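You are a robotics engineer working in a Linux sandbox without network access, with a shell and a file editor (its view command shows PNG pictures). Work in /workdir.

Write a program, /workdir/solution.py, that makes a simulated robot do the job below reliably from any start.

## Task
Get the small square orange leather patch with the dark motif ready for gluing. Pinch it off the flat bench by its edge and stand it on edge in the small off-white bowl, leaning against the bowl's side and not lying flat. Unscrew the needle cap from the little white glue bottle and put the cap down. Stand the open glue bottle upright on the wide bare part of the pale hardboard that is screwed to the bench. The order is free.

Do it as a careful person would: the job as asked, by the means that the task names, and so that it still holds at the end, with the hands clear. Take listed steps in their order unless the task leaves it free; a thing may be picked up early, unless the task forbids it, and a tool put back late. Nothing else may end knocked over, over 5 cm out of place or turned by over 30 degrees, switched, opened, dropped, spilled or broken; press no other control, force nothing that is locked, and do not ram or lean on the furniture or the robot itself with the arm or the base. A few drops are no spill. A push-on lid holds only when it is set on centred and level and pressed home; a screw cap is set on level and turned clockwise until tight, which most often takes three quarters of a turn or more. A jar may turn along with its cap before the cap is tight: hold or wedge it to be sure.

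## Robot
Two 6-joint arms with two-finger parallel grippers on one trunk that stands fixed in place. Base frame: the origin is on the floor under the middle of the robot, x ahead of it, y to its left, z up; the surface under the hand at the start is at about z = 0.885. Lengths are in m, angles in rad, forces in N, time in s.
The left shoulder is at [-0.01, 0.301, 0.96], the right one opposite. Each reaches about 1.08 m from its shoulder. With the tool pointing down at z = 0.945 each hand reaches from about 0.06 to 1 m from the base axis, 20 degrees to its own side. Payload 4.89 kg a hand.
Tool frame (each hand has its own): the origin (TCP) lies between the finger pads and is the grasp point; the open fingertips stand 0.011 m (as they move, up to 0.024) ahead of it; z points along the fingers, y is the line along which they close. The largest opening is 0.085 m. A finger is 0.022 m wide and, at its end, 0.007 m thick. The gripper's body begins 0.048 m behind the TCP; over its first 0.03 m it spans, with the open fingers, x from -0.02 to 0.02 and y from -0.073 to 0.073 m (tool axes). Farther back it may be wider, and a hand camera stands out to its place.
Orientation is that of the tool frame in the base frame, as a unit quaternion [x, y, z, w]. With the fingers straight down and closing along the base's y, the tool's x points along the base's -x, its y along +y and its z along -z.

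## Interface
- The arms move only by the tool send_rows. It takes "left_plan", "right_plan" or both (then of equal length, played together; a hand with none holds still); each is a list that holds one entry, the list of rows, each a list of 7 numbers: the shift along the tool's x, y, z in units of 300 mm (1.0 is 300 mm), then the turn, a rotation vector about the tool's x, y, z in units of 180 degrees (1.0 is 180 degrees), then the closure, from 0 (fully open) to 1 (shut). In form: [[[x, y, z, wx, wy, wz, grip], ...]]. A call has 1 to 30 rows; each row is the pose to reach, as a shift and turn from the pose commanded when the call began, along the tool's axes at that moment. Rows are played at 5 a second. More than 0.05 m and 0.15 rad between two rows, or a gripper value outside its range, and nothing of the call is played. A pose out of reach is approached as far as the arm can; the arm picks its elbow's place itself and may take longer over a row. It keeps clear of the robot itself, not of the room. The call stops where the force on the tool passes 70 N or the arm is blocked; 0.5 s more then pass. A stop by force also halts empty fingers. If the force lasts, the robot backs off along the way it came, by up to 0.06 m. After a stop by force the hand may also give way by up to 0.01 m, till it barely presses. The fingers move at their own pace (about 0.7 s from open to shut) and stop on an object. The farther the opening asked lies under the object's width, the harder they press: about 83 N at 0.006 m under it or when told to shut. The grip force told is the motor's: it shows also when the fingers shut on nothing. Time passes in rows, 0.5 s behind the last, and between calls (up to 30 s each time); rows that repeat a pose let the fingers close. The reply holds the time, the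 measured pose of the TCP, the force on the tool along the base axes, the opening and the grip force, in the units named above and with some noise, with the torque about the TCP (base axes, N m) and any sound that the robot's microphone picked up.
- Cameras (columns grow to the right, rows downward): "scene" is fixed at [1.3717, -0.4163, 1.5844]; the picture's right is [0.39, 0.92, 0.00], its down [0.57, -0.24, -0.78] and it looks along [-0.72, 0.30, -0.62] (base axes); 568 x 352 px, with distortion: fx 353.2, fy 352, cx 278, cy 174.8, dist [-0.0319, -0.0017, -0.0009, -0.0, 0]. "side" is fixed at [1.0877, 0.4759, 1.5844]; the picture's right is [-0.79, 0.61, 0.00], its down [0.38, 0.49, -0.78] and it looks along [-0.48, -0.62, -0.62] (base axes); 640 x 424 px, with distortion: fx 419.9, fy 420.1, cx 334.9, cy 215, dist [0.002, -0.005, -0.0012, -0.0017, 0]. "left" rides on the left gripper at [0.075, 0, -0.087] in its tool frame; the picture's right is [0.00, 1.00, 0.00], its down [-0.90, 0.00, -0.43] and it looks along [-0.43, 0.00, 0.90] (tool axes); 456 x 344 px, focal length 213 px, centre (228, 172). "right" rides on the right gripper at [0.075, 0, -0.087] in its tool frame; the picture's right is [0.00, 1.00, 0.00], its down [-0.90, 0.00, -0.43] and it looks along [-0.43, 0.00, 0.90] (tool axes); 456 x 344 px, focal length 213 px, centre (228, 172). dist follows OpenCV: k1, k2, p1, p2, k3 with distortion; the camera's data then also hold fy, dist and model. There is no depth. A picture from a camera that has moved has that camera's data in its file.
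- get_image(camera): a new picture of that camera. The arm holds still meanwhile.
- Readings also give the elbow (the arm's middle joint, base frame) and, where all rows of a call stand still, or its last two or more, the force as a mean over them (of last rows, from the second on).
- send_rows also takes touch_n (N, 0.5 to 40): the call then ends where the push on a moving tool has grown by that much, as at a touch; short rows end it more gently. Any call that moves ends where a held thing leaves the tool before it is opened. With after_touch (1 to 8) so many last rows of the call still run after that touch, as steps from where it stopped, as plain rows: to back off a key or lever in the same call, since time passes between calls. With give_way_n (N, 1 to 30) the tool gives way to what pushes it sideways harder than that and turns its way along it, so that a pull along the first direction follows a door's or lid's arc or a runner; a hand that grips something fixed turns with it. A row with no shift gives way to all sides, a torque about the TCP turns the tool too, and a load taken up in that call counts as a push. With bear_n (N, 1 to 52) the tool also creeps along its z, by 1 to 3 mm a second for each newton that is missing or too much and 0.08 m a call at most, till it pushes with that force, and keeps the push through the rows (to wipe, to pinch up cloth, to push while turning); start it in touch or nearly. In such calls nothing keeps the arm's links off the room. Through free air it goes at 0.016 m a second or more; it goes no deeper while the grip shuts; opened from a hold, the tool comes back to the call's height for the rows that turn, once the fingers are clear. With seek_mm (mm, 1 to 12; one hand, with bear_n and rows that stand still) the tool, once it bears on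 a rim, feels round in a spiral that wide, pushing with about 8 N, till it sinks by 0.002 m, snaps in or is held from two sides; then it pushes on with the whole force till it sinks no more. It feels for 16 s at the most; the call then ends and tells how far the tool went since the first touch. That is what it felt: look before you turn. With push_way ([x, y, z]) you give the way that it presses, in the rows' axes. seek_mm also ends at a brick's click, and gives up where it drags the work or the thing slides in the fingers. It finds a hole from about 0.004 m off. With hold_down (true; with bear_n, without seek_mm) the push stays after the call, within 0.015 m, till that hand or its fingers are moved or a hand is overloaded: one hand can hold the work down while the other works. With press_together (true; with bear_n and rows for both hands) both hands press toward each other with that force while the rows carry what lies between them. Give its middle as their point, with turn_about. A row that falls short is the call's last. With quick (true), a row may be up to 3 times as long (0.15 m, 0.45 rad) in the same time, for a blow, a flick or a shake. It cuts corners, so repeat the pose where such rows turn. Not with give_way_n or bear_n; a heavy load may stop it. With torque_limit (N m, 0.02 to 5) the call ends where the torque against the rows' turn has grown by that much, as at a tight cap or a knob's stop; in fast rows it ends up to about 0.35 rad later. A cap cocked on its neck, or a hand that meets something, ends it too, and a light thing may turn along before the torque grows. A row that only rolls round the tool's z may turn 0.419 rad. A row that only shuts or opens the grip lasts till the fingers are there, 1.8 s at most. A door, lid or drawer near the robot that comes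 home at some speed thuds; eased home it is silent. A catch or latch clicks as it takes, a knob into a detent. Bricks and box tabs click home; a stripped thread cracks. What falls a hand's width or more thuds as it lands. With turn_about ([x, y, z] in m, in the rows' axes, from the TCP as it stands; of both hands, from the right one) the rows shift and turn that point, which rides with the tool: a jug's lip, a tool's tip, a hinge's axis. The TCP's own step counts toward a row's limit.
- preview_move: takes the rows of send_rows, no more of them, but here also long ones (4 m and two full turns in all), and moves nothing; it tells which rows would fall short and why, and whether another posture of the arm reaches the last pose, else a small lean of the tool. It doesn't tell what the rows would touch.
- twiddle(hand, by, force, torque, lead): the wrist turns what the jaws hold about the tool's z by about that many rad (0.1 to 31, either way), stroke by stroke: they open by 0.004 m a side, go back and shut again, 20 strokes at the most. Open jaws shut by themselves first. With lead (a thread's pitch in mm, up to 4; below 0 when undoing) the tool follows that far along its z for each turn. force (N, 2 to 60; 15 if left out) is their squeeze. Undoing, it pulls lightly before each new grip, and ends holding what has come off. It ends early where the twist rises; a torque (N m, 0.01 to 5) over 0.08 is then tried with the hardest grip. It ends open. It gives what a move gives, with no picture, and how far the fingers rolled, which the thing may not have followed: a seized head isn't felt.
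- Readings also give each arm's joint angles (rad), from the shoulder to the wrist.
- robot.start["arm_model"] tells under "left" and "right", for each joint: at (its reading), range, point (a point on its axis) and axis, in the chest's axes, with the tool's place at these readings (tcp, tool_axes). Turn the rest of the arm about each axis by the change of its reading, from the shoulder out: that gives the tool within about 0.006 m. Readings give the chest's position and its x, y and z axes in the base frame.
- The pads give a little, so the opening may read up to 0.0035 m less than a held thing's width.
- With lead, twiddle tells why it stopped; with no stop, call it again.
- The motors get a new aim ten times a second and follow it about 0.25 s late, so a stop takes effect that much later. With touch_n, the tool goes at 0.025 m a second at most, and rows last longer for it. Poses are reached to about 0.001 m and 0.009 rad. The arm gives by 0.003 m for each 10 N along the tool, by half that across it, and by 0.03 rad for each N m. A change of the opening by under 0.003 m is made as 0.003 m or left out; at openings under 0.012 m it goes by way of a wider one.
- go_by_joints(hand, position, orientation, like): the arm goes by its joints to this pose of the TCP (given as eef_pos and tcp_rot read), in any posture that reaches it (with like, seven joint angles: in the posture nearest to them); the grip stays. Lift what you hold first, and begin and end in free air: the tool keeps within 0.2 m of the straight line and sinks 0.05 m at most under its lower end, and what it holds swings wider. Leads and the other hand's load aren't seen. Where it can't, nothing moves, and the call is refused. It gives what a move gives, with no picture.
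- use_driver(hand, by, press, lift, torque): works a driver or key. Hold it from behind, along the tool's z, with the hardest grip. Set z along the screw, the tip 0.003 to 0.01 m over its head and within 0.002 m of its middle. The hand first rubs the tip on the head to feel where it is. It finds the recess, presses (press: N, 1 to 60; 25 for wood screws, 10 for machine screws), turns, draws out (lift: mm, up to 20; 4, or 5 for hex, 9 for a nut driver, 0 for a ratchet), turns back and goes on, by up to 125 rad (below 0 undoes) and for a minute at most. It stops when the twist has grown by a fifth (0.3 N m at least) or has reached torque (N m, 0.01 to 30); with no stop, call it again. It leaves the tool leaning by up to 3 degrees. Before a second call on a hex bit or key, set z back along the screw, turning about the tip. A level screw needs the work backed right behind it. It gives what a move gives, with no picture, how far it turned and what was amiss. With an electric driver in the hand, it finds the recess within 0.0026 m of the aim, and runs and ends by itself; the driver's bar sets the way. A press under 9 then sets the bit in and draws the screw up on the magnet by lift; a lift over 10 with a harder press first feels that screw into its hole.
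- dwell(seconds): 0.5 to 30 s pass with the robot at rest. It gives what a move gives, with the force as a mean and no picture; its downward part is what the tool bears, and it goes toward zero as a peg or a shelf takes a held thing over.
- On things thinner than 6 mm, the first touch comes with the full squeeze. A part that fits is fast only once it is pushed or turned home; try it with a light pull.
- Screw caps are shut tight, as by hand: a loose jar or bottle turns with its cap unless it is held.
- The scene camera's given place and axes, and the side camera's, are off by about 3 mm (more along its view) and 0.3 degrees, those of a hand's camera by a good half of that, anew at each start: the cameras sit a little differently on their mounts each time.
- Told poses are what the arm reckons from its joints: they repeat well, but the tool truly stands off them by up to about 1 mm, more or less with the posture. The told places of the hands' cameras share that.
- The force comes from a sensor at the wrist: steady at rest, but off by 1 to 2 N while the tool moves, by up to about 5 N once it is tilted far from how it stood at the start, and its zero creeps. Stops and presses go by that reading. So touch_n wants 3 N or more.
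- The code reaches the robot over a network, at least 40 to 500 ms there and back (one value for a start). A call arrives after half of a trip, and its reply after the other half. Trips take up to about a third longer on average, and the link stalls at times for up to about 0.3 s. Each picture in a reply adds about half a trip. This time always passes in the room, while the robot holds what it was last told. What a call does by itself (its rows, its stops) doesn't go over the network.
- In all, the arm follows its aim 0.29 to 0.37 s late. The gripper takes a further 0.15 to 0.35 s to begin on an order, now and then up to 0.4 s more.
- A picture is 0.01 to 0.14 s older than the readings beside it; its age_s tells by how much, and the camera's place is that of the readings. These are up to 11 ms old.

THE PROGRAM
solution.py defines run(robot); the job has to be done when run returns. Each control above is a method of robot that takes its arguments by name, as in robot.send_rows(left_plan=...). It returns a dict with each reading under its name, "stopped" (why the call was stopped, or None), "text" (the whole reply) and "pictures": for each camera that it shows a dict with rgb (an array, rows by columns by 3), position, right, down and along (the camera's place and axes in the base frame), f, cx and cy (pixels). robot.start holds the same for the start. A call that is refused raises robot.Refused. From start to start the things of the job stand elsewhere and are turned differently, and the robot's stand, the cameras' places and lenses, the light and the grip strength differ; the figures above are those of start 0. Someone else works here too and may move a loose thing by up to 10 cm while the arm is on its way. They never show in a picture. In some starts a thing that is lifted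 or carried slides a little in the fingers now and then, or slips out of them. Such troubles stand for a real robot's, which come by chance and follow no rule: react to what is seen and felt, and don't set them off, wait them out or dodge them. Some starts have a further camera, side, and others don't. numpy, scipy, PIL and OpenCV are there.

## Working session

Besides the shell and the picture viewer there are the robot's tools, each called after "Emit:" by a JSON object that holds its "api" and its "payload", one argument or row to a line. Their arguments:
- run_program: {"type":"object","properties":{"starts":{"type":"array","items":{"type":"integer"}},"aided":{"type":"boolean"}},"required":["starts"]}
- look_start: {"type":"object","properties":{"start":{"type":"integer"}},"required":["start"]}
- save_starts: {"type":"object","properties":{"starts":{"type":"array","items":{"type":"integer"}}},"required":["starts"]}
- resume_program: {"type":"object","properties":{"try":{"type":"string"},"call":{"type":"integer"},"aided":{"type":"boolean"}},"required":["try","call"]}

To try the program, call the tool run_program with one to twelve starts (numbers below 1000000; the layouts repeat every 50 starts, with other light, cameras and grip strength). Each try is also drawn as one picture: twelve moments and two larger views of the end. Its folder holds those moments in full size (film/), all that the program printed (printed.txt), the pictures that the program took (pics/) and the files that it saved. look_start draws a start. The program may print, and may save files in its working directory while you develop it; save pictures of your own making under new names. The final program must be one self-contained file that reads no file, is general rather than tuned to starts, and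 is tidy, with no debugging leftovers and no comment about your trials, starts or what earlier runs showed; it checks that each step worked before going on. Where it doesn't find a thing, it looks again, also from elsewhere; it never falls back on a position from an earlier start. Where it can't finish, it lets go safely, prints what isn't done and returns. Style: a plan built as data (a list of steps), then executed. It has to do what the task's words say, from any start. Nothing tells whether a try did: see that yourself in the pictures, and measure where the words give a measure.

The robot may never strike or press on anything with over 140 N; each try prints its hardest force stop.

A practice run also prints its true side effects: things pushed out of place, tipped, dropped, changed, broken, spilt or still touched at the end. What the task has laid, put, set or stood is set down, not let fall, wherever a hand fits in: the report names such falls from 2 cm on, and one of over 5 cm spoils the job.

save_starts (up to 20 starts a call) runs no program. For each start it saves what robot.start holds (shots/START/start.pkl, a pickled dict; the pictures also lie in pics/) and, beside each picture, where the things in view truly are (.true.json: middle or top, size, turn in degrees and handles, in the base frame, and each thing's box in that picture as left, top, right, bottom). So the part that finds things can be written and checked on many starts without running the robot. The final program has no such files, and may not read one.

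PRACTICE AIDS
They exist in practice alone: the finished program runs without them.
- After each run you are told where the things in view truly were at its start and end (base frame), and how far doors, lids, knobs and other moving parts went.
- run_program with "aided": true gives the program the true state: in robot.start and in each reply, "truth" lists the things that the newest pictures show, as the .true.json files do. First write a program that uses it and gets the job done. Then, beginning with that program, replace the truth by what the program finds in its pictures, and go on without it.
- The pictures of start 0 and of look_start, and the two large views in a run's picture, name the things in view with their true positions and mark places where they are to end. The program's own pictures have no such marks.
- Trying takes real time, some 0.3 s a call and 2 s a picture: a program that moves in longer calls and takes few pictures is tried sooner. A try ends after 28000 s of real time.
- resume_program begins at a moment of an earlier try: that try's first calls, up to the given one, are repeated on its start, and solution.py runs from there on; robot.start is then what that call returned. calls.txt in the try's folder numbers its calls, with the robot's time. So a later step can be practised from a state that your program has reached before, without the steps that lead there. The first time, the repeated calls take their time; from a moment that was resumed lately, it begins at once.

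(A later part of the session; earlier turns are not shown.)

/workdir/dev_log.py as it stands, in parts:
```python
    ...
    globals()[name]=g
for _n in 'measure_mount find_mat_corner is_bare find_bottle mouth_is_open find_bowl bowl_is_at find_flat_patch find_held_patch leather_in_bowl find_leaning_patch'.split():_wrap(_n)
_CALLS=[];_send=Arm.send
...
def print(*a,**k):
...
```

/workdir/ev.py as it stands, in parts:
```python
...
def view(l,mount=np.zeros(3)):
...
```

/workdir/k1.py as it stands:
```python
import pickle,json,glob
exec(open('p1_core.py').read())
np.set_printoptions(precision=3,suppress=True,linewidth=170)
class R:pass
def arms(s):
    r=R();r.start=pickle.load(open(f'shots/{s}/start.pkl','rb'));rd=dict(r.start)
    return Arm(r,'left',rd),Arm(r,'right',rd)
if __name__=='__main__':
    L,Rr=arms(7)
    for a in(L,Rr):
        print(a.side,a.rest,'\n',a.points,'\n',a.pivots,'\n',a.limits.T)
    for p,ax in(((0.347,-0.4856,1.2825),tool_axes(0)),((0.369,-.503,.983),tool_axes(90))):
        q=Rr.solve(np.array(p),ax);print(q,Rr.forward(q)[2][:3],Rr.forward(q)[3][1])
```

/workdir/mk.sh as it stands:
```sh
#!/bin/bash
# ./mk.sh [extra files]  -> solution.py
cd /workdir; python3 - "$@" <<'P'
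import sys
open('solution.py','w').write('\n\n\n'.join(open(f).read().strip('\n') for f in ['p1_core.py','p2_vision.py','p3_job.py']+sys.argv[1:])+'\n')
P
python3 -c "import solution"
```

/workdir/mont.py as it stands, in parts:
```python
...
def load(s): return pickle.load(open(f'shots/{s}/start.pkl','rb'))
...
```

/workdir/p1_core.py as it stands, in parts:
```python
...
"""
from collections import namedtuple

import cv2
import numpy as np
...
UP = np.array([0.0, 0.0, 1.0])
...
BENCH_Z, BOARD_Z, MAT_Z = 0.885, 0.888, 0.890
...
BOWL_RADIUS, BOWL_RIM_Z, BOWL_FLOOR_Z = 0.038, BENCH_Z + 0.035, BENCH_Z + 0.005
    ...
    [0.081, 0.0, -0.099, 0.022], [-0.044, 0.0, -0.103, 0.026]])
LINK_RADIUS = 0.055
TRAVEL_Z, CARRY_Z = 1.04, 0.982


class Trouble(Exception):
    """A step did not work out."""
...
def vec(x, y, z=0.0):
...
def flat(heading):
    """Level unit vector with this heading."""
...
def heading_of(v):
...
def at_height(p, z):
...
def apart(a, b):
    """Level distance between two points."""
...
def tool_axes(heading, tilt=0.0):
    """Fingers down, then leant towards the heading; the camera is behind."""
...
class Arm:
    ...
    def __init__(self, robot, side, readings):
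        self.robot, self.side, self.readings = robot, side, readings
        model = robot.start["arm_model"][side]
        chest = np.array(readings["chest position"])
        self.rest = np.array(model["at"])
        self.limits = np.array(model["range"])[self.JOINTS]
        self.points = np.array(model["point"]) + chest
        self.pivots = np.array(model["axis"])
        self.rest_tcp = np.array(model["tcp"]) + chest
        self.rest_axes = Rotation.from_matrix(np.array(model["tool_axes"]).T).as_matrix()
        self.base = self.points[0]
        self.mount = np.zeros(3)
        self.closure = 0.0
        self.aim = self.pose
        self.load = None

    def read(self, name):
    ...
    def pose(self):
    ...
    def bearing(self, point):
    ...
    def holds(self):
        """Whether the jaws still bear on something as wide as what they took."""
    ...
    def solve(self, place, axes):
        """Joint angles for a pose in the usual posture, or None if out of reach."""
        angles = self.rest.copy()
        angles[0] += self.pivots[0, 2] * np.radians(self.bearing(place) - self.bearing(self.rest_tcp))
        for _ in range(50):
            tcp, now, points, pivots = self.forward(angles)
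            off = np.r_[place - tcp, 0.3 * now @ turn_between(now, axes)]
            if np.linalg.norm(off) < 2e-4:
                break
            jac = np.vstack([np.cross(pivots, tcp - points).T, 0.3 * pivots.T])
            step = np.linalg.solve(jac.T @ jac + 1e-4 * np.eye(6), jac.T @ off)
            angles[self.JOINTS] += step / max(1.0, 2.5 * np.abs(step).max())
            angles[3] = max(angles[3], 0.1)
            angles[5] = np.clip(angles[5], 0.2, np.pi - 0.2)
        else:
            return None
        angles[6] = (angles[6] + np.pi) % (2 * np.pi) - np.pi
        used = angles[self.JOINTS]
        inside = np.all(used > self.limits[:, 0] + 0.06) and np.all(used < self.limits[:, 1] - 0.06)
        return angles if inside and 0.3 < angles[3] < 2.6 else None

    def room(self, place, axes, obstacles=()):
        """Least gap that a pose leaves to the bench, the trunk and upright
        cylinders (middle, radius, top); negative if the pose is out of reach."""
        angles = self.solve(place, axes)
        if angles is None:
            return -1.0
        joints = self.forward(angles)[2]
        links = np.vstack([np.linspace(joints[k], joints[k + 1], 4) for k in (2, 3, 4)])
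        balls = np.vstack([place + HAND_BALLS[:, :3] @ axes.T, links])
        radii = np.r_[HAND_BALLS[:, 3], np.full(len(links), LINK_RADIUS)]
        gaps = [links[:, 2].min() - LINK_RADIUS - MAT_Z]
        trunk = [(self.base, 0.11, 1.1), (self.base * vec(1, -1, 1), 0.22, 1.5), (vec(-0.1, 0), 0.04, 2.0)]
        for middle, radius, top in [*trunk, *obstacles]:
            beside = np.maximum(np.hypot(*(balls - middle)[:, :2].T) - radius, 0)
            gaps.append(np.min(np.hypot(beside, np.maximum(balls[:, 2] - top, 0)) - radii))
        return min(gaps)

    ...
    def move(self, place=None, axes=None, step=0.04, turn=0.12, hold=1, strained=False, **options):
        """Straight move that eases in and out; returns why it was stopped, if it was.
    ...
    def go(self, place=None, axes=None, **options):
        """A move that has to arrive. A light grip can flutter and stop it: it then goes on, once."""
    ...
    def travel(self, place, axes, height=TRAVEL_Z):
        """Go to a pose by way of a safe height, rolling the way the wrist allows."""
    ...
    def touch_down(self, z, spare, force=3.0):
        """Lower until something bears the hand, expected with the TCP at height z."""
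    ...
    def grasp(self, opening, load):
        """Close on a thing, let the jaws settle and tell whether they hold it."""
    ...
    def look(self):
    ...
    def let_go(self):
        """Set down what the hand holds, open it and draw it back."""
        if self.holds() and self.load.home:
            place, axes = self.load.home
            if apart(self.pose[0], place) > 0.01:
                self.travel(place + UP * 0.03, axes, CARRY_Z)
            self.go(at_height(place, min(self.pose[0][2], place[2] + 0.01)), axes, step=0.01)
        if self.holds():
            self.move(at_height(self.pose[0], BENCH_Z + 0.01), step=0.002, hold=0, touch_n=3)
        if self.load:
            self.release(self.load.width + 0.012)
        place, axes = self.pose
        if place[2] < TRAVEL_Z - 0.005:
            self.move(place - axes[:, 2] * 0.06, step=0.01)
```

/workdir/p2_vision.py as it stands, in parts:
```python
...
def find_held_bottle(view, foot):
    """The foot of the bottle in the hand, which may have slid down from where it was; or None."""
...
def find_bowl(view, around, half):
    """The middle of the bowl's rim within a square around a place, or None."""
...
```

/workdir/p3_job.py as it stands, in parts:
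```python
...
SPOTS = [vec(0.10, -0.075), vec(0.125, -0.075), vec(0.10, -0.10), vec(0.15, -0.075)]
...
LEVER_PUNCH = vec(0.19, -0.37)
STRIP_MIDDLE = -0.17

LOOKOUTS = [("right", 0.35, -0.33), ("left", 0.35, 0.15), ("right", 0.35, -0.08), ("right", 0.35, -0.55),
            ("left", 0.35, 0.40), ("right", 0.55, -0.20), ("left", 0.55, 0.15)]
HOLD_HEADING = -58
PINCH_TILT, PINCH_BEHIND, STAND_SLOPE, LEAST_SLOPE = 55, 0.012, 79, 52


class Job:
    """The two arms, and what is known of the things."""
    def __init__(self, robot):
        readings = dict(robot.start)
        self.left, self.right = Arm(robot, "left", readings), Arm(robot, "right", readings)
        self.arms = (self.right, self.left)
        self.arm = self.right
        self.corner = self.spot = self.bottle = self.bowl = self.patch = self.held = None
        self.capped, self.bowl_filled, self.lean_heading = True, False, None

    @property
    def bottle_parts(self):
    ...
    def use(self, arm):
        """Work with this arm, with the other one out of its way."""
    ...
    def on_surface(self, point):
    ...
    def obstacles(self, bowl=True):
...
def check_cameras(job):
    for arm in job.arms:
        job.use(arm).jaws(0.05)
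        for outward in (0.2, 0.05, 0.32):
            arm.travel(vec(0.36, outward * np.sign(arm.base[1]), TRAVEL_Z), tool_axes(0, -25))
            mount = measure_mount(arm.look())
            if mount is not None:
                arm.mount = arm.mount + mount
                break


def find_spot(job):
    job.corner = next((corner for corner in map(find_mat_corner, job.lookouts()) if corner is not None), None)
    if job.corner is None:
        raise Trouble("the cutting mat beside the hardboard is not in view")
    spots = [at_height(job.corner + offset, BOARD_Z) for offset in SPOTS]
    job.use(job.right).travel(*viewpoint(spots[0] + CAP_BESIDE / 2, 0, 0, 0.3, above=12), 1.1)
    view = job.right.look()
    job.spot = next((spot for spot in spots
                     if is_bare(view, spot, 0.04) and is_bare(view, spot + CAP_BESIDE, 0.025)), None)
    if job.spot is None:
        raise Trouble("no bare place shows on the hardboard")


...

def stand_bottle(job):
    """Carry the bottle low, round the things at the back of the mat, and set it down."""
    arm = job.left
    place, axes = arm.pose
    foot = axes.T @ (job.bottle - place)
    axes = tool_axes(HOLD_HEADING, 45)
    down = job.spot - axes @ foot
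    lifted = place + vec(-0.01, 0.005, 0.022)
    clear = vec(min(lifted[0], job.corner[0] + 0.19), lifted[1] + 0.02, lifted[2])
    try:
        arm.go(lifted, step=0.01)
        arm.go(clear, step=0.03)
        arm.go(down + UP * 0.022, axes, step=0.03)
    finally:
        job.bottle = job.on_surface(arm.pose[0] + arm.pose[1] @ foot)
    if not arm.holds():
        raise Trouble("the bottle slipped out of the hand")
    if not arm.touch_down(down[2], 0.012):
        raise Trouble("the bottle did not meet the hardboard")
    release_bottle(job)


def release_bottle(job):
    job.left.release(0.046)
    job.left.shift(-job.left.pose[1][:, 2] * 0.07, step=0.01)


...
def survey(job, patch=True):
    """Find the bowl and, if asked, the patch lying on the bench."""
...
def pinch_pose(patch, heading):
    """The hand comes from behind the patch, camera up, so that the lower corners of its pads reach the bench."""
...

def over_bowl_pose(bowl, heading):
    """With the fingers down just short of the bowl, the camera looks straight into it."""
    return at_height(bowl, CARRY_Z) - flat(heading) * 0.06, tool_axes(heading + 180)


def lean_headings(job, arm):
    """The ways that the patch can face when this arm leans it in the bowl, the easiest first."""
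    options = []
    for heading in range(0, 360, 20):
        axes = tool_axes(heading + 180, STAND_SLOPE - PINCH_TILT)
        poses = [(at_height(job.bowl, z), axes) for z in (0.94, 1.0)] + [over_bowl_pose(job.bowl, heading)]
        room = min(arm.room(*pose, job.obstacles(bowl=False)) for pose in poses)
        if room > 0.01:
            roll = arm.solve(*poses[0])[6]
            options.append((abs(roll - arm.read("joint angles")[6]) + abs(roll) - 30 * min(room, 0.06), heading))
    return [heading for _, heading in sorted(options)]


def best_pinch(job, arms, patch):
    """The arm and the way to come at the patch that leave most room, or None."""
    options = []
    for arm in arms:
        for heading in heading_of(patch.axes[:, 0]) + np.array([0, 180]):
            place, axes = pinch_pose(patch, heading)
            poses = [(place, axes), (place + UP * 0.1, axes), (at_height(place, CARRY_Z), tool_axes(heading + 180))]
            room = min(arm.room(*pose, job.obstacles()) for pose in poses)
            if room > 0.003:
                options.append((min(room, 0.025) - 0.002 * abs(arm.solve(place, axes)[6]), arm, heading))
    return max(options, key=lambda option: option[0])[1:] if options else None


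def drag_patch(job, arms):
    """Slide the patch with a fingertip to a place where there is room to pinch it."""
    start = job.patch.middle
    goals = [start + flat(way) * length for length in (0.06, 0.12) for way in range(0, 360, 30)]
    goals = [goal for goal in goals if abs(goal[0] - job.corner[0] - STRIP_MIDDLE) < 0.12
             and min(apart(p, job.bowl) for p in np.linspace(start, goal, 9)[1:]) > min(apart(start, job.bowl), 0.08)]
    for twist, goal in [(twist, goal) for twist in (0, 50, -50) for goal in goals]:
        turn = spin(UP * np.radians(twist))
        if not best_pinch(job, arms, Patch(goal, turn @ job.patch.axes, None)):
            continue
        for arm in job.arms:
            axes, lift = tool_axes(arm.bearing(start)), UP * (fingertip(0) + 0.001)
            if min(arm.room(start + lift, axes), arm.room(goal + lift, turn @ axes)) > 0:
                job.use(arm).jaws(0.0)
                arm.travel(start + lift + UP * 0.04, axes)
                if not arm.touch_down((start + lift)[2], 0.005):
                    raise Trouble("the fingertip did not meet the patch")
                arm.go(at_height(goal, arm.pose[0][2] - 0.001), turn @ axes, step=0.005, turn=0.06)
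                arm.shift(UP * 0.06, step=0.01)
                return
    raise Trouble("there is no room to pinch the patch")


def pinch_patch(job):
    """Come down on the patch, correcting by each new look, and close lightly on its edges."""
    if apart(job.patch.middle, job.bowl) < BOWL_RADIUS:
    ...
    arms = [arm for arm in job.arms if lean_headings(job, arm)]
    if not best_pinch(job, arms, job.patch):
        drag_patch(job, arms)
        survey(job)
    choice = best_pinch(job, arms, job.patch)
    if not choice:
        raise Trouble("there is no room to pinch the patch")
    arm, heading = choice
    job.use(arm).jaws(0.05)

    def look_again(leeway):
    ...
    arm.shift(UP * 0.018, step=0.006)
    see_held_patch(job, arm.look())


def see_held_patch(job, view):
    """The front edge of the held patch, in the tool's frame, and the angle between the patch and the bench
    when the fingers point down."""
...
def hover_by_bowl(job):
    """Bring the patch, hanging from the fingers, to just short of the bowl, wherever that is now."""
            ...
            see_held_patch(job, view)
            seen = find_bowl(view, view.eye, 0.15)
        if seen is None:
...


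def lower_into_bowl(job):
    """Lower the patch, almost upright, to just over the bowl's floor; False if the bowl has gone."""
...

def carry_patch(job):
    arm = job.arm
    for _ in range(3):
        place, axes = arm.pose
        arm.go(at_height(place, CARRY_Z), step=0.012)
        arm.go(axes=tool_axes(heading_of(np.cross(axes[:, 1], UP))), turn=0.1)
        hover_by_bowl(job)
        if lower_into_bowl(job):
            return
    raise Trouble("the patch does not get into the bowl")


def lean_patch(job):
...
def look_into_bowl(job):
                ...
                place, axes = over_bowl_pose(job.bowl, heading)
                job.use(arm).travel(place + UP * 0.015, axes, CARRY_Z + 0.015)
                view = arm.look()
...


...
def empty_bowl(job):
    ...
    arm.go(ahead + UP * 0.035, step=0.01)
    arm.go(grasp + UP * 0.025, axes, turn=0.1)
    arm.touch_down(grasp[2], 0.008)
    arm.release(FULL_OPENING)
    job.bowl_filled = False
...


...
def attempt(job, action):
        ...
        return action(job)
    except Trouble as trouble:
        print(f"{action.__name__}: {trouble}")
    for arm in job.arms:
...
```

View /workdir/v/a.png

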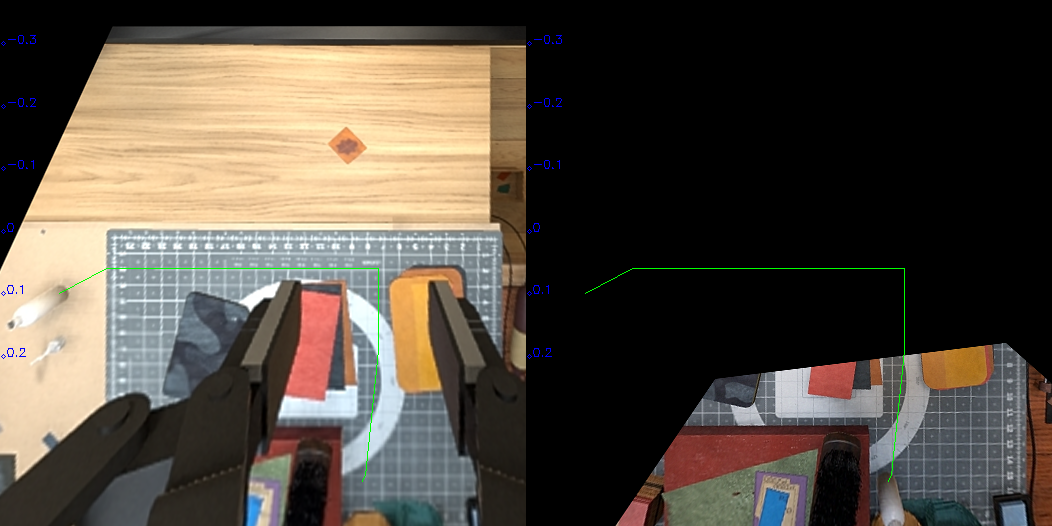

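```bash
cd /workdir && python3 - <<'E'
def sub(s,a,b):
    assert s.count(a)==1,(s.count(a),a)
    return s.replace(a,b)
s=open('p1_core.py').read()
s=sub(s,"LINK_RADIUS = 0.055\n","LINK_RADIUS = 0.055\nSHOULDER_REACH = 0.19  # the shoulder swings round at the height of the bench's top\n")
s=sub(s,"        self.mount = np.zeros(3)\n","        self.bench_edge = 0.17\n        self.mount = np.zeros(3)\n")
s=sub(s,"        return angles if inside and 0.3 < angles[3] < 2.6 else None\n",
"""        shoulder = self.base[0] + SHOULDER_REACH * np.sin(min(-angles[0], np.pi / 2))
        return angles if inside and 0.3 < angles[3] < 2.6 and shoulder < self.bench_edge else None
""")
s=sub(s,"(self.base * vec(1, -1, 1), 0.22, 1.5)","(self.base * vec(1, -1, 1), 0.27, 1.5)")
s=sub(s,"""        if self.holds() and self.load.home:
            place, axes = self.load.home
            if apart(self.pose[0], place) > 0.01:
                self.travel(place + UP * 0.03, axes, CARRY_Z)
            self.go(at_height(place, min(self.pose[0][2], place[2] + 0.01)), axes, step=0.01)
""","""        if self.holds() and self.load.home:
            place, axes = self.load.home
            with suppress(Trouble):
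                if apart(self.pose[0], place) > 0.01:
                    self.travel(place + UP * 0.03, axes, CARRY_Z)
                self.go(at_height(place, min(self.pose[0][2], place[2] + 0.01)), axes, step=0.01)
""")
s=sub(s,"from collections import namedtuple\n","from collections import namedtuple\nfrom contextlib import suppress\n")
open('p1_core.py','w').write(s)

s=open('p3_job.py').read()
s=sub(s,"""STRIP_MIDDLE = -0.17
""","""BARE_ROUTE = [vec(0.30, 0.425), vec(0.17, 0.425), vec(0.04, 0.425), vec(0.04, 0.21), vec(0.04, 0.0)]
STRIP_MIDDLE, BENCH_EDGE = -0.17, -0.316
""")
s=sub(s,'("right", 0.35, -0.55)','("right", 0.45, -0.45)')
s=sub(s,"PINCH_TILT, PINCH_BEHIND, STAND_SLOPE, LEAST_SLOPE = 55, 0.012, 79, 52\n","PINCH_TILT, PINCH_BEHIND, STAND_SLOPE, LEAST_SLOPE = 55, 0.012, 79, 52\n")
s=sub(s,"        self.capped, self.bowl_filled, self.lean_heading = True, False, None\n","        self.capped, self.bowl_filled, self.lean_heading = True, False, None\n        self.failed_pinches, self.failed_leans = [], []\n")
s=sub(s,"""    spots = [at_height(""","""    for arm in job.arms:
        arm.bench_edge = job.corner[0] + BENCH_EDGE
    spots = [at_height(""")
old=s[s.index('def stand_bottle('):s.index('def release_bottle(')]
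new='''def stand_bottle(job):
    """Carry the bottle low over the bare parts of the mat, watching it in the hand, and set it down."""
    arm = job.left
    place, axes = arm.pose
    foot = axes.T @ (job.bottle - place)
    route = [job.corner + offset for offset in BARE_ROUTE] + [job.spot]
    route = route[np.argmin([apart(point, job.bottle) for point in route]):]
    stages = [(job.bottle + vec(-0.01, 0.005), axes, 0.01)]
    stages += [(point, tool_axes(max(arm.bearing(point) - 5, HOLD_HEADING), 45), 0.03) for point in route]
    for point, axes, step in stages:
        try:
            arm.go(at_height(point, MAT_Z + 0.022) - axes @ foot, axes, step=step)
        finally:
            expected = arm.pose[0] + arm.pose[1] @ foot
            job.bottle = job.on_surface(expected)
        seen = find_held_bottle(arm.look(), expected)
        if not arm.holds() or seen is None or expected[2] - seen[2] > 0.01:
            raise Trouble("the bottle has slipped in the hand")
    if not arm.touch_down((job.spot - axes @ foot)[2], 0.012):
        raise Trouble("the bottle did not meet the hardboard")
    release_bottle(job)


'''
s=s.replace(old,new)
old=s[s.index('def over_bowl_pose('):s.index('def drag_patch(')]
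new='''def over_bowl_pose(bowl, heading):
    """From here the camera sees the whole bowl past the fingers, which are tilted as for leaning the patch."""
    return at_height(bowl, 1.0) - flat(heading) * 0.025, tool_axes(heading + 180, STAND_SLOPE - PINCH_TILT)


def repeats(failures, arm, heading):
    """How often this arm has already failed in about this direction."""
    return sum(used is arm and flat(way) @ flat(heading) > 0.85 for used, way in failures)


def lean_headings(job, arm):
    """The ways that the patch can face when this arm leans it in the bowl, the easiest first."""
    options = []
    for heading in range(0, 360, 20):
        over, axes = over_bowl_pose(job.bowl, heading)
        places = [at_height(job.bowl, 0.94), at_height(job.bowl, 1.0), at_height(over, 0.94), over]
        room = min(arm.room(place, axes, job.obstacles(bowl=False)) for place in places)
        if room > 0.01:
            roll = arm.solve(over, axes)[6]
            cost = abs(roll - arm.read("joint angles")[6]) + abs(roll) - 30 * min(room, 0.06)
            options.append((cost + repeats(job.failed_leans, arm, heading), heading))
    return [heading for _, heading in sorted(options)]


def best_pinch(job, arms, patch, failures=()):
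    """The arm and the way to come at the patch that leave most room, or None."""
    options = []
    for arm in arms:
        for heading in heading_of(patch.axes[:, 0]) + np.array([0, 180]):
            place, axes = pinch_pose(patch, heading)
            poses = [(place, axes), (place + UP * 0.1, axes), (at_height(place, CARRY_Z), tool_axes(heading + 180))]
            room, failed = min(arm.room(*pose, job.obstacles()) for pose in poses), repeats(failures, arm, heading)
            if room > 0.003 and failed < 3:
                options.append((min(room, 0.025) - 0.002 * abs(arm.solve(place, axes)[6]) - 0.01 * failed,
                                arm, heading))
    return max(options, key=lambda option: option[0])[1:] if options else None


'''
s=s.replace(old,new)
s=sub(s,"""    if not best_pinch(job, arms, job.patch):
        drag_patch(job, arms)
        survey(job)
    choice = best_pinch(job, arms, job.patch)
    if not choice:
        raise Trouble("there is no room to pinch the patch")
""","""    if not best_pinch(job, arms, job.patch, job.failed_pinches):
        drag_patch(job, arms)
        job.failed_pinches.clear()
        survey(job)
    choice = best_pinch(job, arms, job.patch, job.failed_pinches)
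    if not choice:
        raise Trouble("there is no room to pinch the patch")
    job.failed_pinches.append(choice)
""")
s=sub(s,"""    see_held_patch(job, arm.look())


def see_held""","""    see_held_patch(job, arm.look())
    job.failed_pinches.clear()


def see_held""")
s=sub(s,"seen = find_bowl(view, view.eye, 0.15)","seen = find_bowl(view, place, 0.15)")
s=sub(s,"""def carry_patch(job):
    arm = job.arm
    for _ in range(3):
        place, axes = arm.pose
        arm.go(at_height(place, CARRY_Z), step=0.012)
        arm.go(axes=tool_axes(heading_of(np.cross(axes[:, 1], UP))), turn=0.1)
        hover_by_bowl(job)
        if lower_into_bowl(job):
            return
    raise""","""def carry_patch(job):
    arm = job.arm
    upright = tool_axes(heading_of(job.patch.axes[:, 0]) + 180)
    arm.go(at_height(arm.pose[0], CARRY_Z), upright, step=0.012, turn=0.1)
    try:
        for _ in range(3):
            hover_by_bowl(job)
            if lower_into_bowl(job):
                return
    finally:
        job.failed_leans.append((arm, job.lean_heading))
    raise""")
s=sub(s,"job.use(arm).travel(place + UP * 0.015, axes, CARRY_Z + 0.015)","job.use(arm).travel(place, axes, place[2])")
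s=sub(s,"""    arm.go(grasp + UP * 0.025, axes, turn=0.1)
    arm.touch_down(grasp[2], 0.008)
""","""    arm.go(grasp + UP * 0.035, axes, turn=0.1)
    arm.move(grasp - UP * 0.001, step=0.003, touch_n=20)
""")
s=sub(s,"""    except Trouble as trouble:
        print(f"{action""","""    except (Trouble, ValueError) as trouble:
        print(f"{action""")
open('p3_job.py','w').write(s)
s=open('dev_log.py').read()
s=s.replace("find_bottle mouth","find_bottle find_held_bottle mouth");open('dev_log.py','w').write(s)
E
./mk.sh dev_log.py
cat > k3.py <<'E'
from k1 import *
exec(open('p2_vision.py').read());exec(open('p3_job.py').read())
r=R();r.start=pickle.load(open('shots/7/start.pkl','rb'));job=Job(r)
for side,x,y in LOOKOUTS:print(side,x,y,getattr(job,side).solve(vec(x,y,1.28),tool_axes(0)) is not None,end='; ')
for a in job.arms:print(a.solve(a.base + vec(0.34, 0.04 * np.sign(a.base[1]), 0.24),tool_axes(0)))
for cx in(.49,.54,.59):
    job.corner=vec(cx,-.27,MAT_Z);job.spot=job.corner+SPOTS[0]
    for a in job.arms:a.bench_edge=cx+BENCH_EDGE
    print('corner',cx)
    for x in np.arange(cx-.26,cx-.03,.05):
        row=''
        for y in np.arange(-.6,.31,.05):
            job.bowl=vec(x,y,BOWL_RIM_Z);row+=' %2d/%-2d'%tuple(len(lean_headings(job,a)) for a in job.arms)
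        print('%.2f'%x,row)
    print([job.left.room(at_height(job.corner+o,.95)-flat(max(job.left.bearing(job.corner+o)-5,-58))*.008,tool_axes(max(job.left.bearing(job.corner+o)-5,-58),45)).round(3) for o in BARE_ROUTE+[SPOTS[0]]],job.left.bearing(job.spot))
E
python3 k3.py
```

```text
right 0.35 -0.33 True; left 0.35 0.15 True; right 0.35 -0.08 True; right 0.45 -0.45 True; left 0.35 0.4 True; right 0.55 -0.2 True; left 0.55 0.15 True; [-0.519 -0.402  0.     1.738  1.337  1.571 -0.519]
[-0.519 -0.402  0.     1.739  1.337  1.571 -0.519]
corner 0.49
0.23   0/0   0/0   0/0   1/0   4/0   5/0   8/0   9/0  11/0  11/0  14/12 17/15 16/16 15/17 12/14  0/11  0/11  0/9   0/7 
0.28   0/0   0/0   1/0   4/0   4/0   7/0  10/0   9/0  11/0  12/7  15/14 17/16 17/17 16/17 14/15  8/12  0/11  0/9   0/10
0.33   0/0   0/0   4/0   6/0   7/0   9/0  11/0  12/0  13/7  15/13 16/16 17/17 17/17 17/17 16/16 13/15  7/13  0/12  0/11
0.38   0/0   5/0   7/0   6/0   9/0  11/0  12/4  13/10 15/12 17/17 17/17 17/17 17/17 17/17 17/17 17/17 12/15 10/13  4/12
0.43   4/0   8/0   8/0  10/0  13/3  13/5  15/7  17/11 17/17 17/17 17/17 16/17 17/17 17/16 17/17 17/17 17/17 11/17  8/16
[np.float64(0.105), np.float64(0.105), np.float64(0.047), np.float64(0.105), np.float64(0.105), np.float64(0.105)] -55.28187161668878
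corner 0.54
0.28   4/0   5/0   5/0   7/0   7/0   9/0  10/0   9/0  11/0  12/7  15/14 17/16 17/17 16/17 14/15  8/12  0/11  0/9   0/10
0.33   7/0   5/0   7/0   9/0  10/0  10/0  11/0  12/0  13/7  15/13 16/16 17/17 17/17 17/17 16/16 13/15  7/13  0/12  0/11
0.38   8/0  10/0  12/0  10/0  11/0  11/0  12/4  13/10 15/12 17/17 17/17 17/17 17/17 17/17 17/17 17/17 12/15 10/13  4/12
0.43  15/0  16/0  14/0  14/0  14/3  14/5  16/8  17/11 17/17 17/17 17/17 16/17 17/17 17/16 17/17 17/17 17/17 11/17  8/16
0.48  17/0  17/0  16/0  17/0  16/3  15/6  16/8  17/13 17/17 17/17 17/17 17/17 17/17 17/17 17/17 17/17 17/17 13/17  8/17
[np.float64(0.105), np.float64(0.105), np.float64(0.083), np.float64(0.105), np.float64(0.105), np.float64(0.105)] -52.82808347847616
corner 0.59
0.33  12/0   9/0  10/0  11/0  10/0  10/0  11/0  12/0  13/7  15/13 16/16 17/17 17/17 17/17 16/16 13/15  7/13  0/12  0/11
0.38  12/0  13/0  12/0  10/0  11/0  11/0  12/4  13/10 15/12 17/17 17/17 17/17 17/17 17/17 17/17 17/17 12/15 10/13  4/12
0.43  17/0  16/0  14/0  14/0  14/3  14/5  16/8  17/11 17/17 17/17 17/17 16/17 17/17 17/16 17/17 17/17 17/17 11/17  8/16
0.48  17/0  17/0  16/0  17/0  17/3  16/6  17/8  17/13 17/17 17/17 17/17 17/17 17/17 17/17 17/17 17/17 17/17 13/17  8/17
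0.53  17/0  17/0  17/0  17/0  16/3  16/7  16/9  17/12 16/14 17/17 17/17 17/17 16/16 17/17 17/17 17/17 14/16 12/17  9/17
[np.float64(0.105), np.float64(0.105), np.float64(0.105), np.float64(0.105), np.float64(0.105), np.float64(0.105)] -50.52386453471427
```

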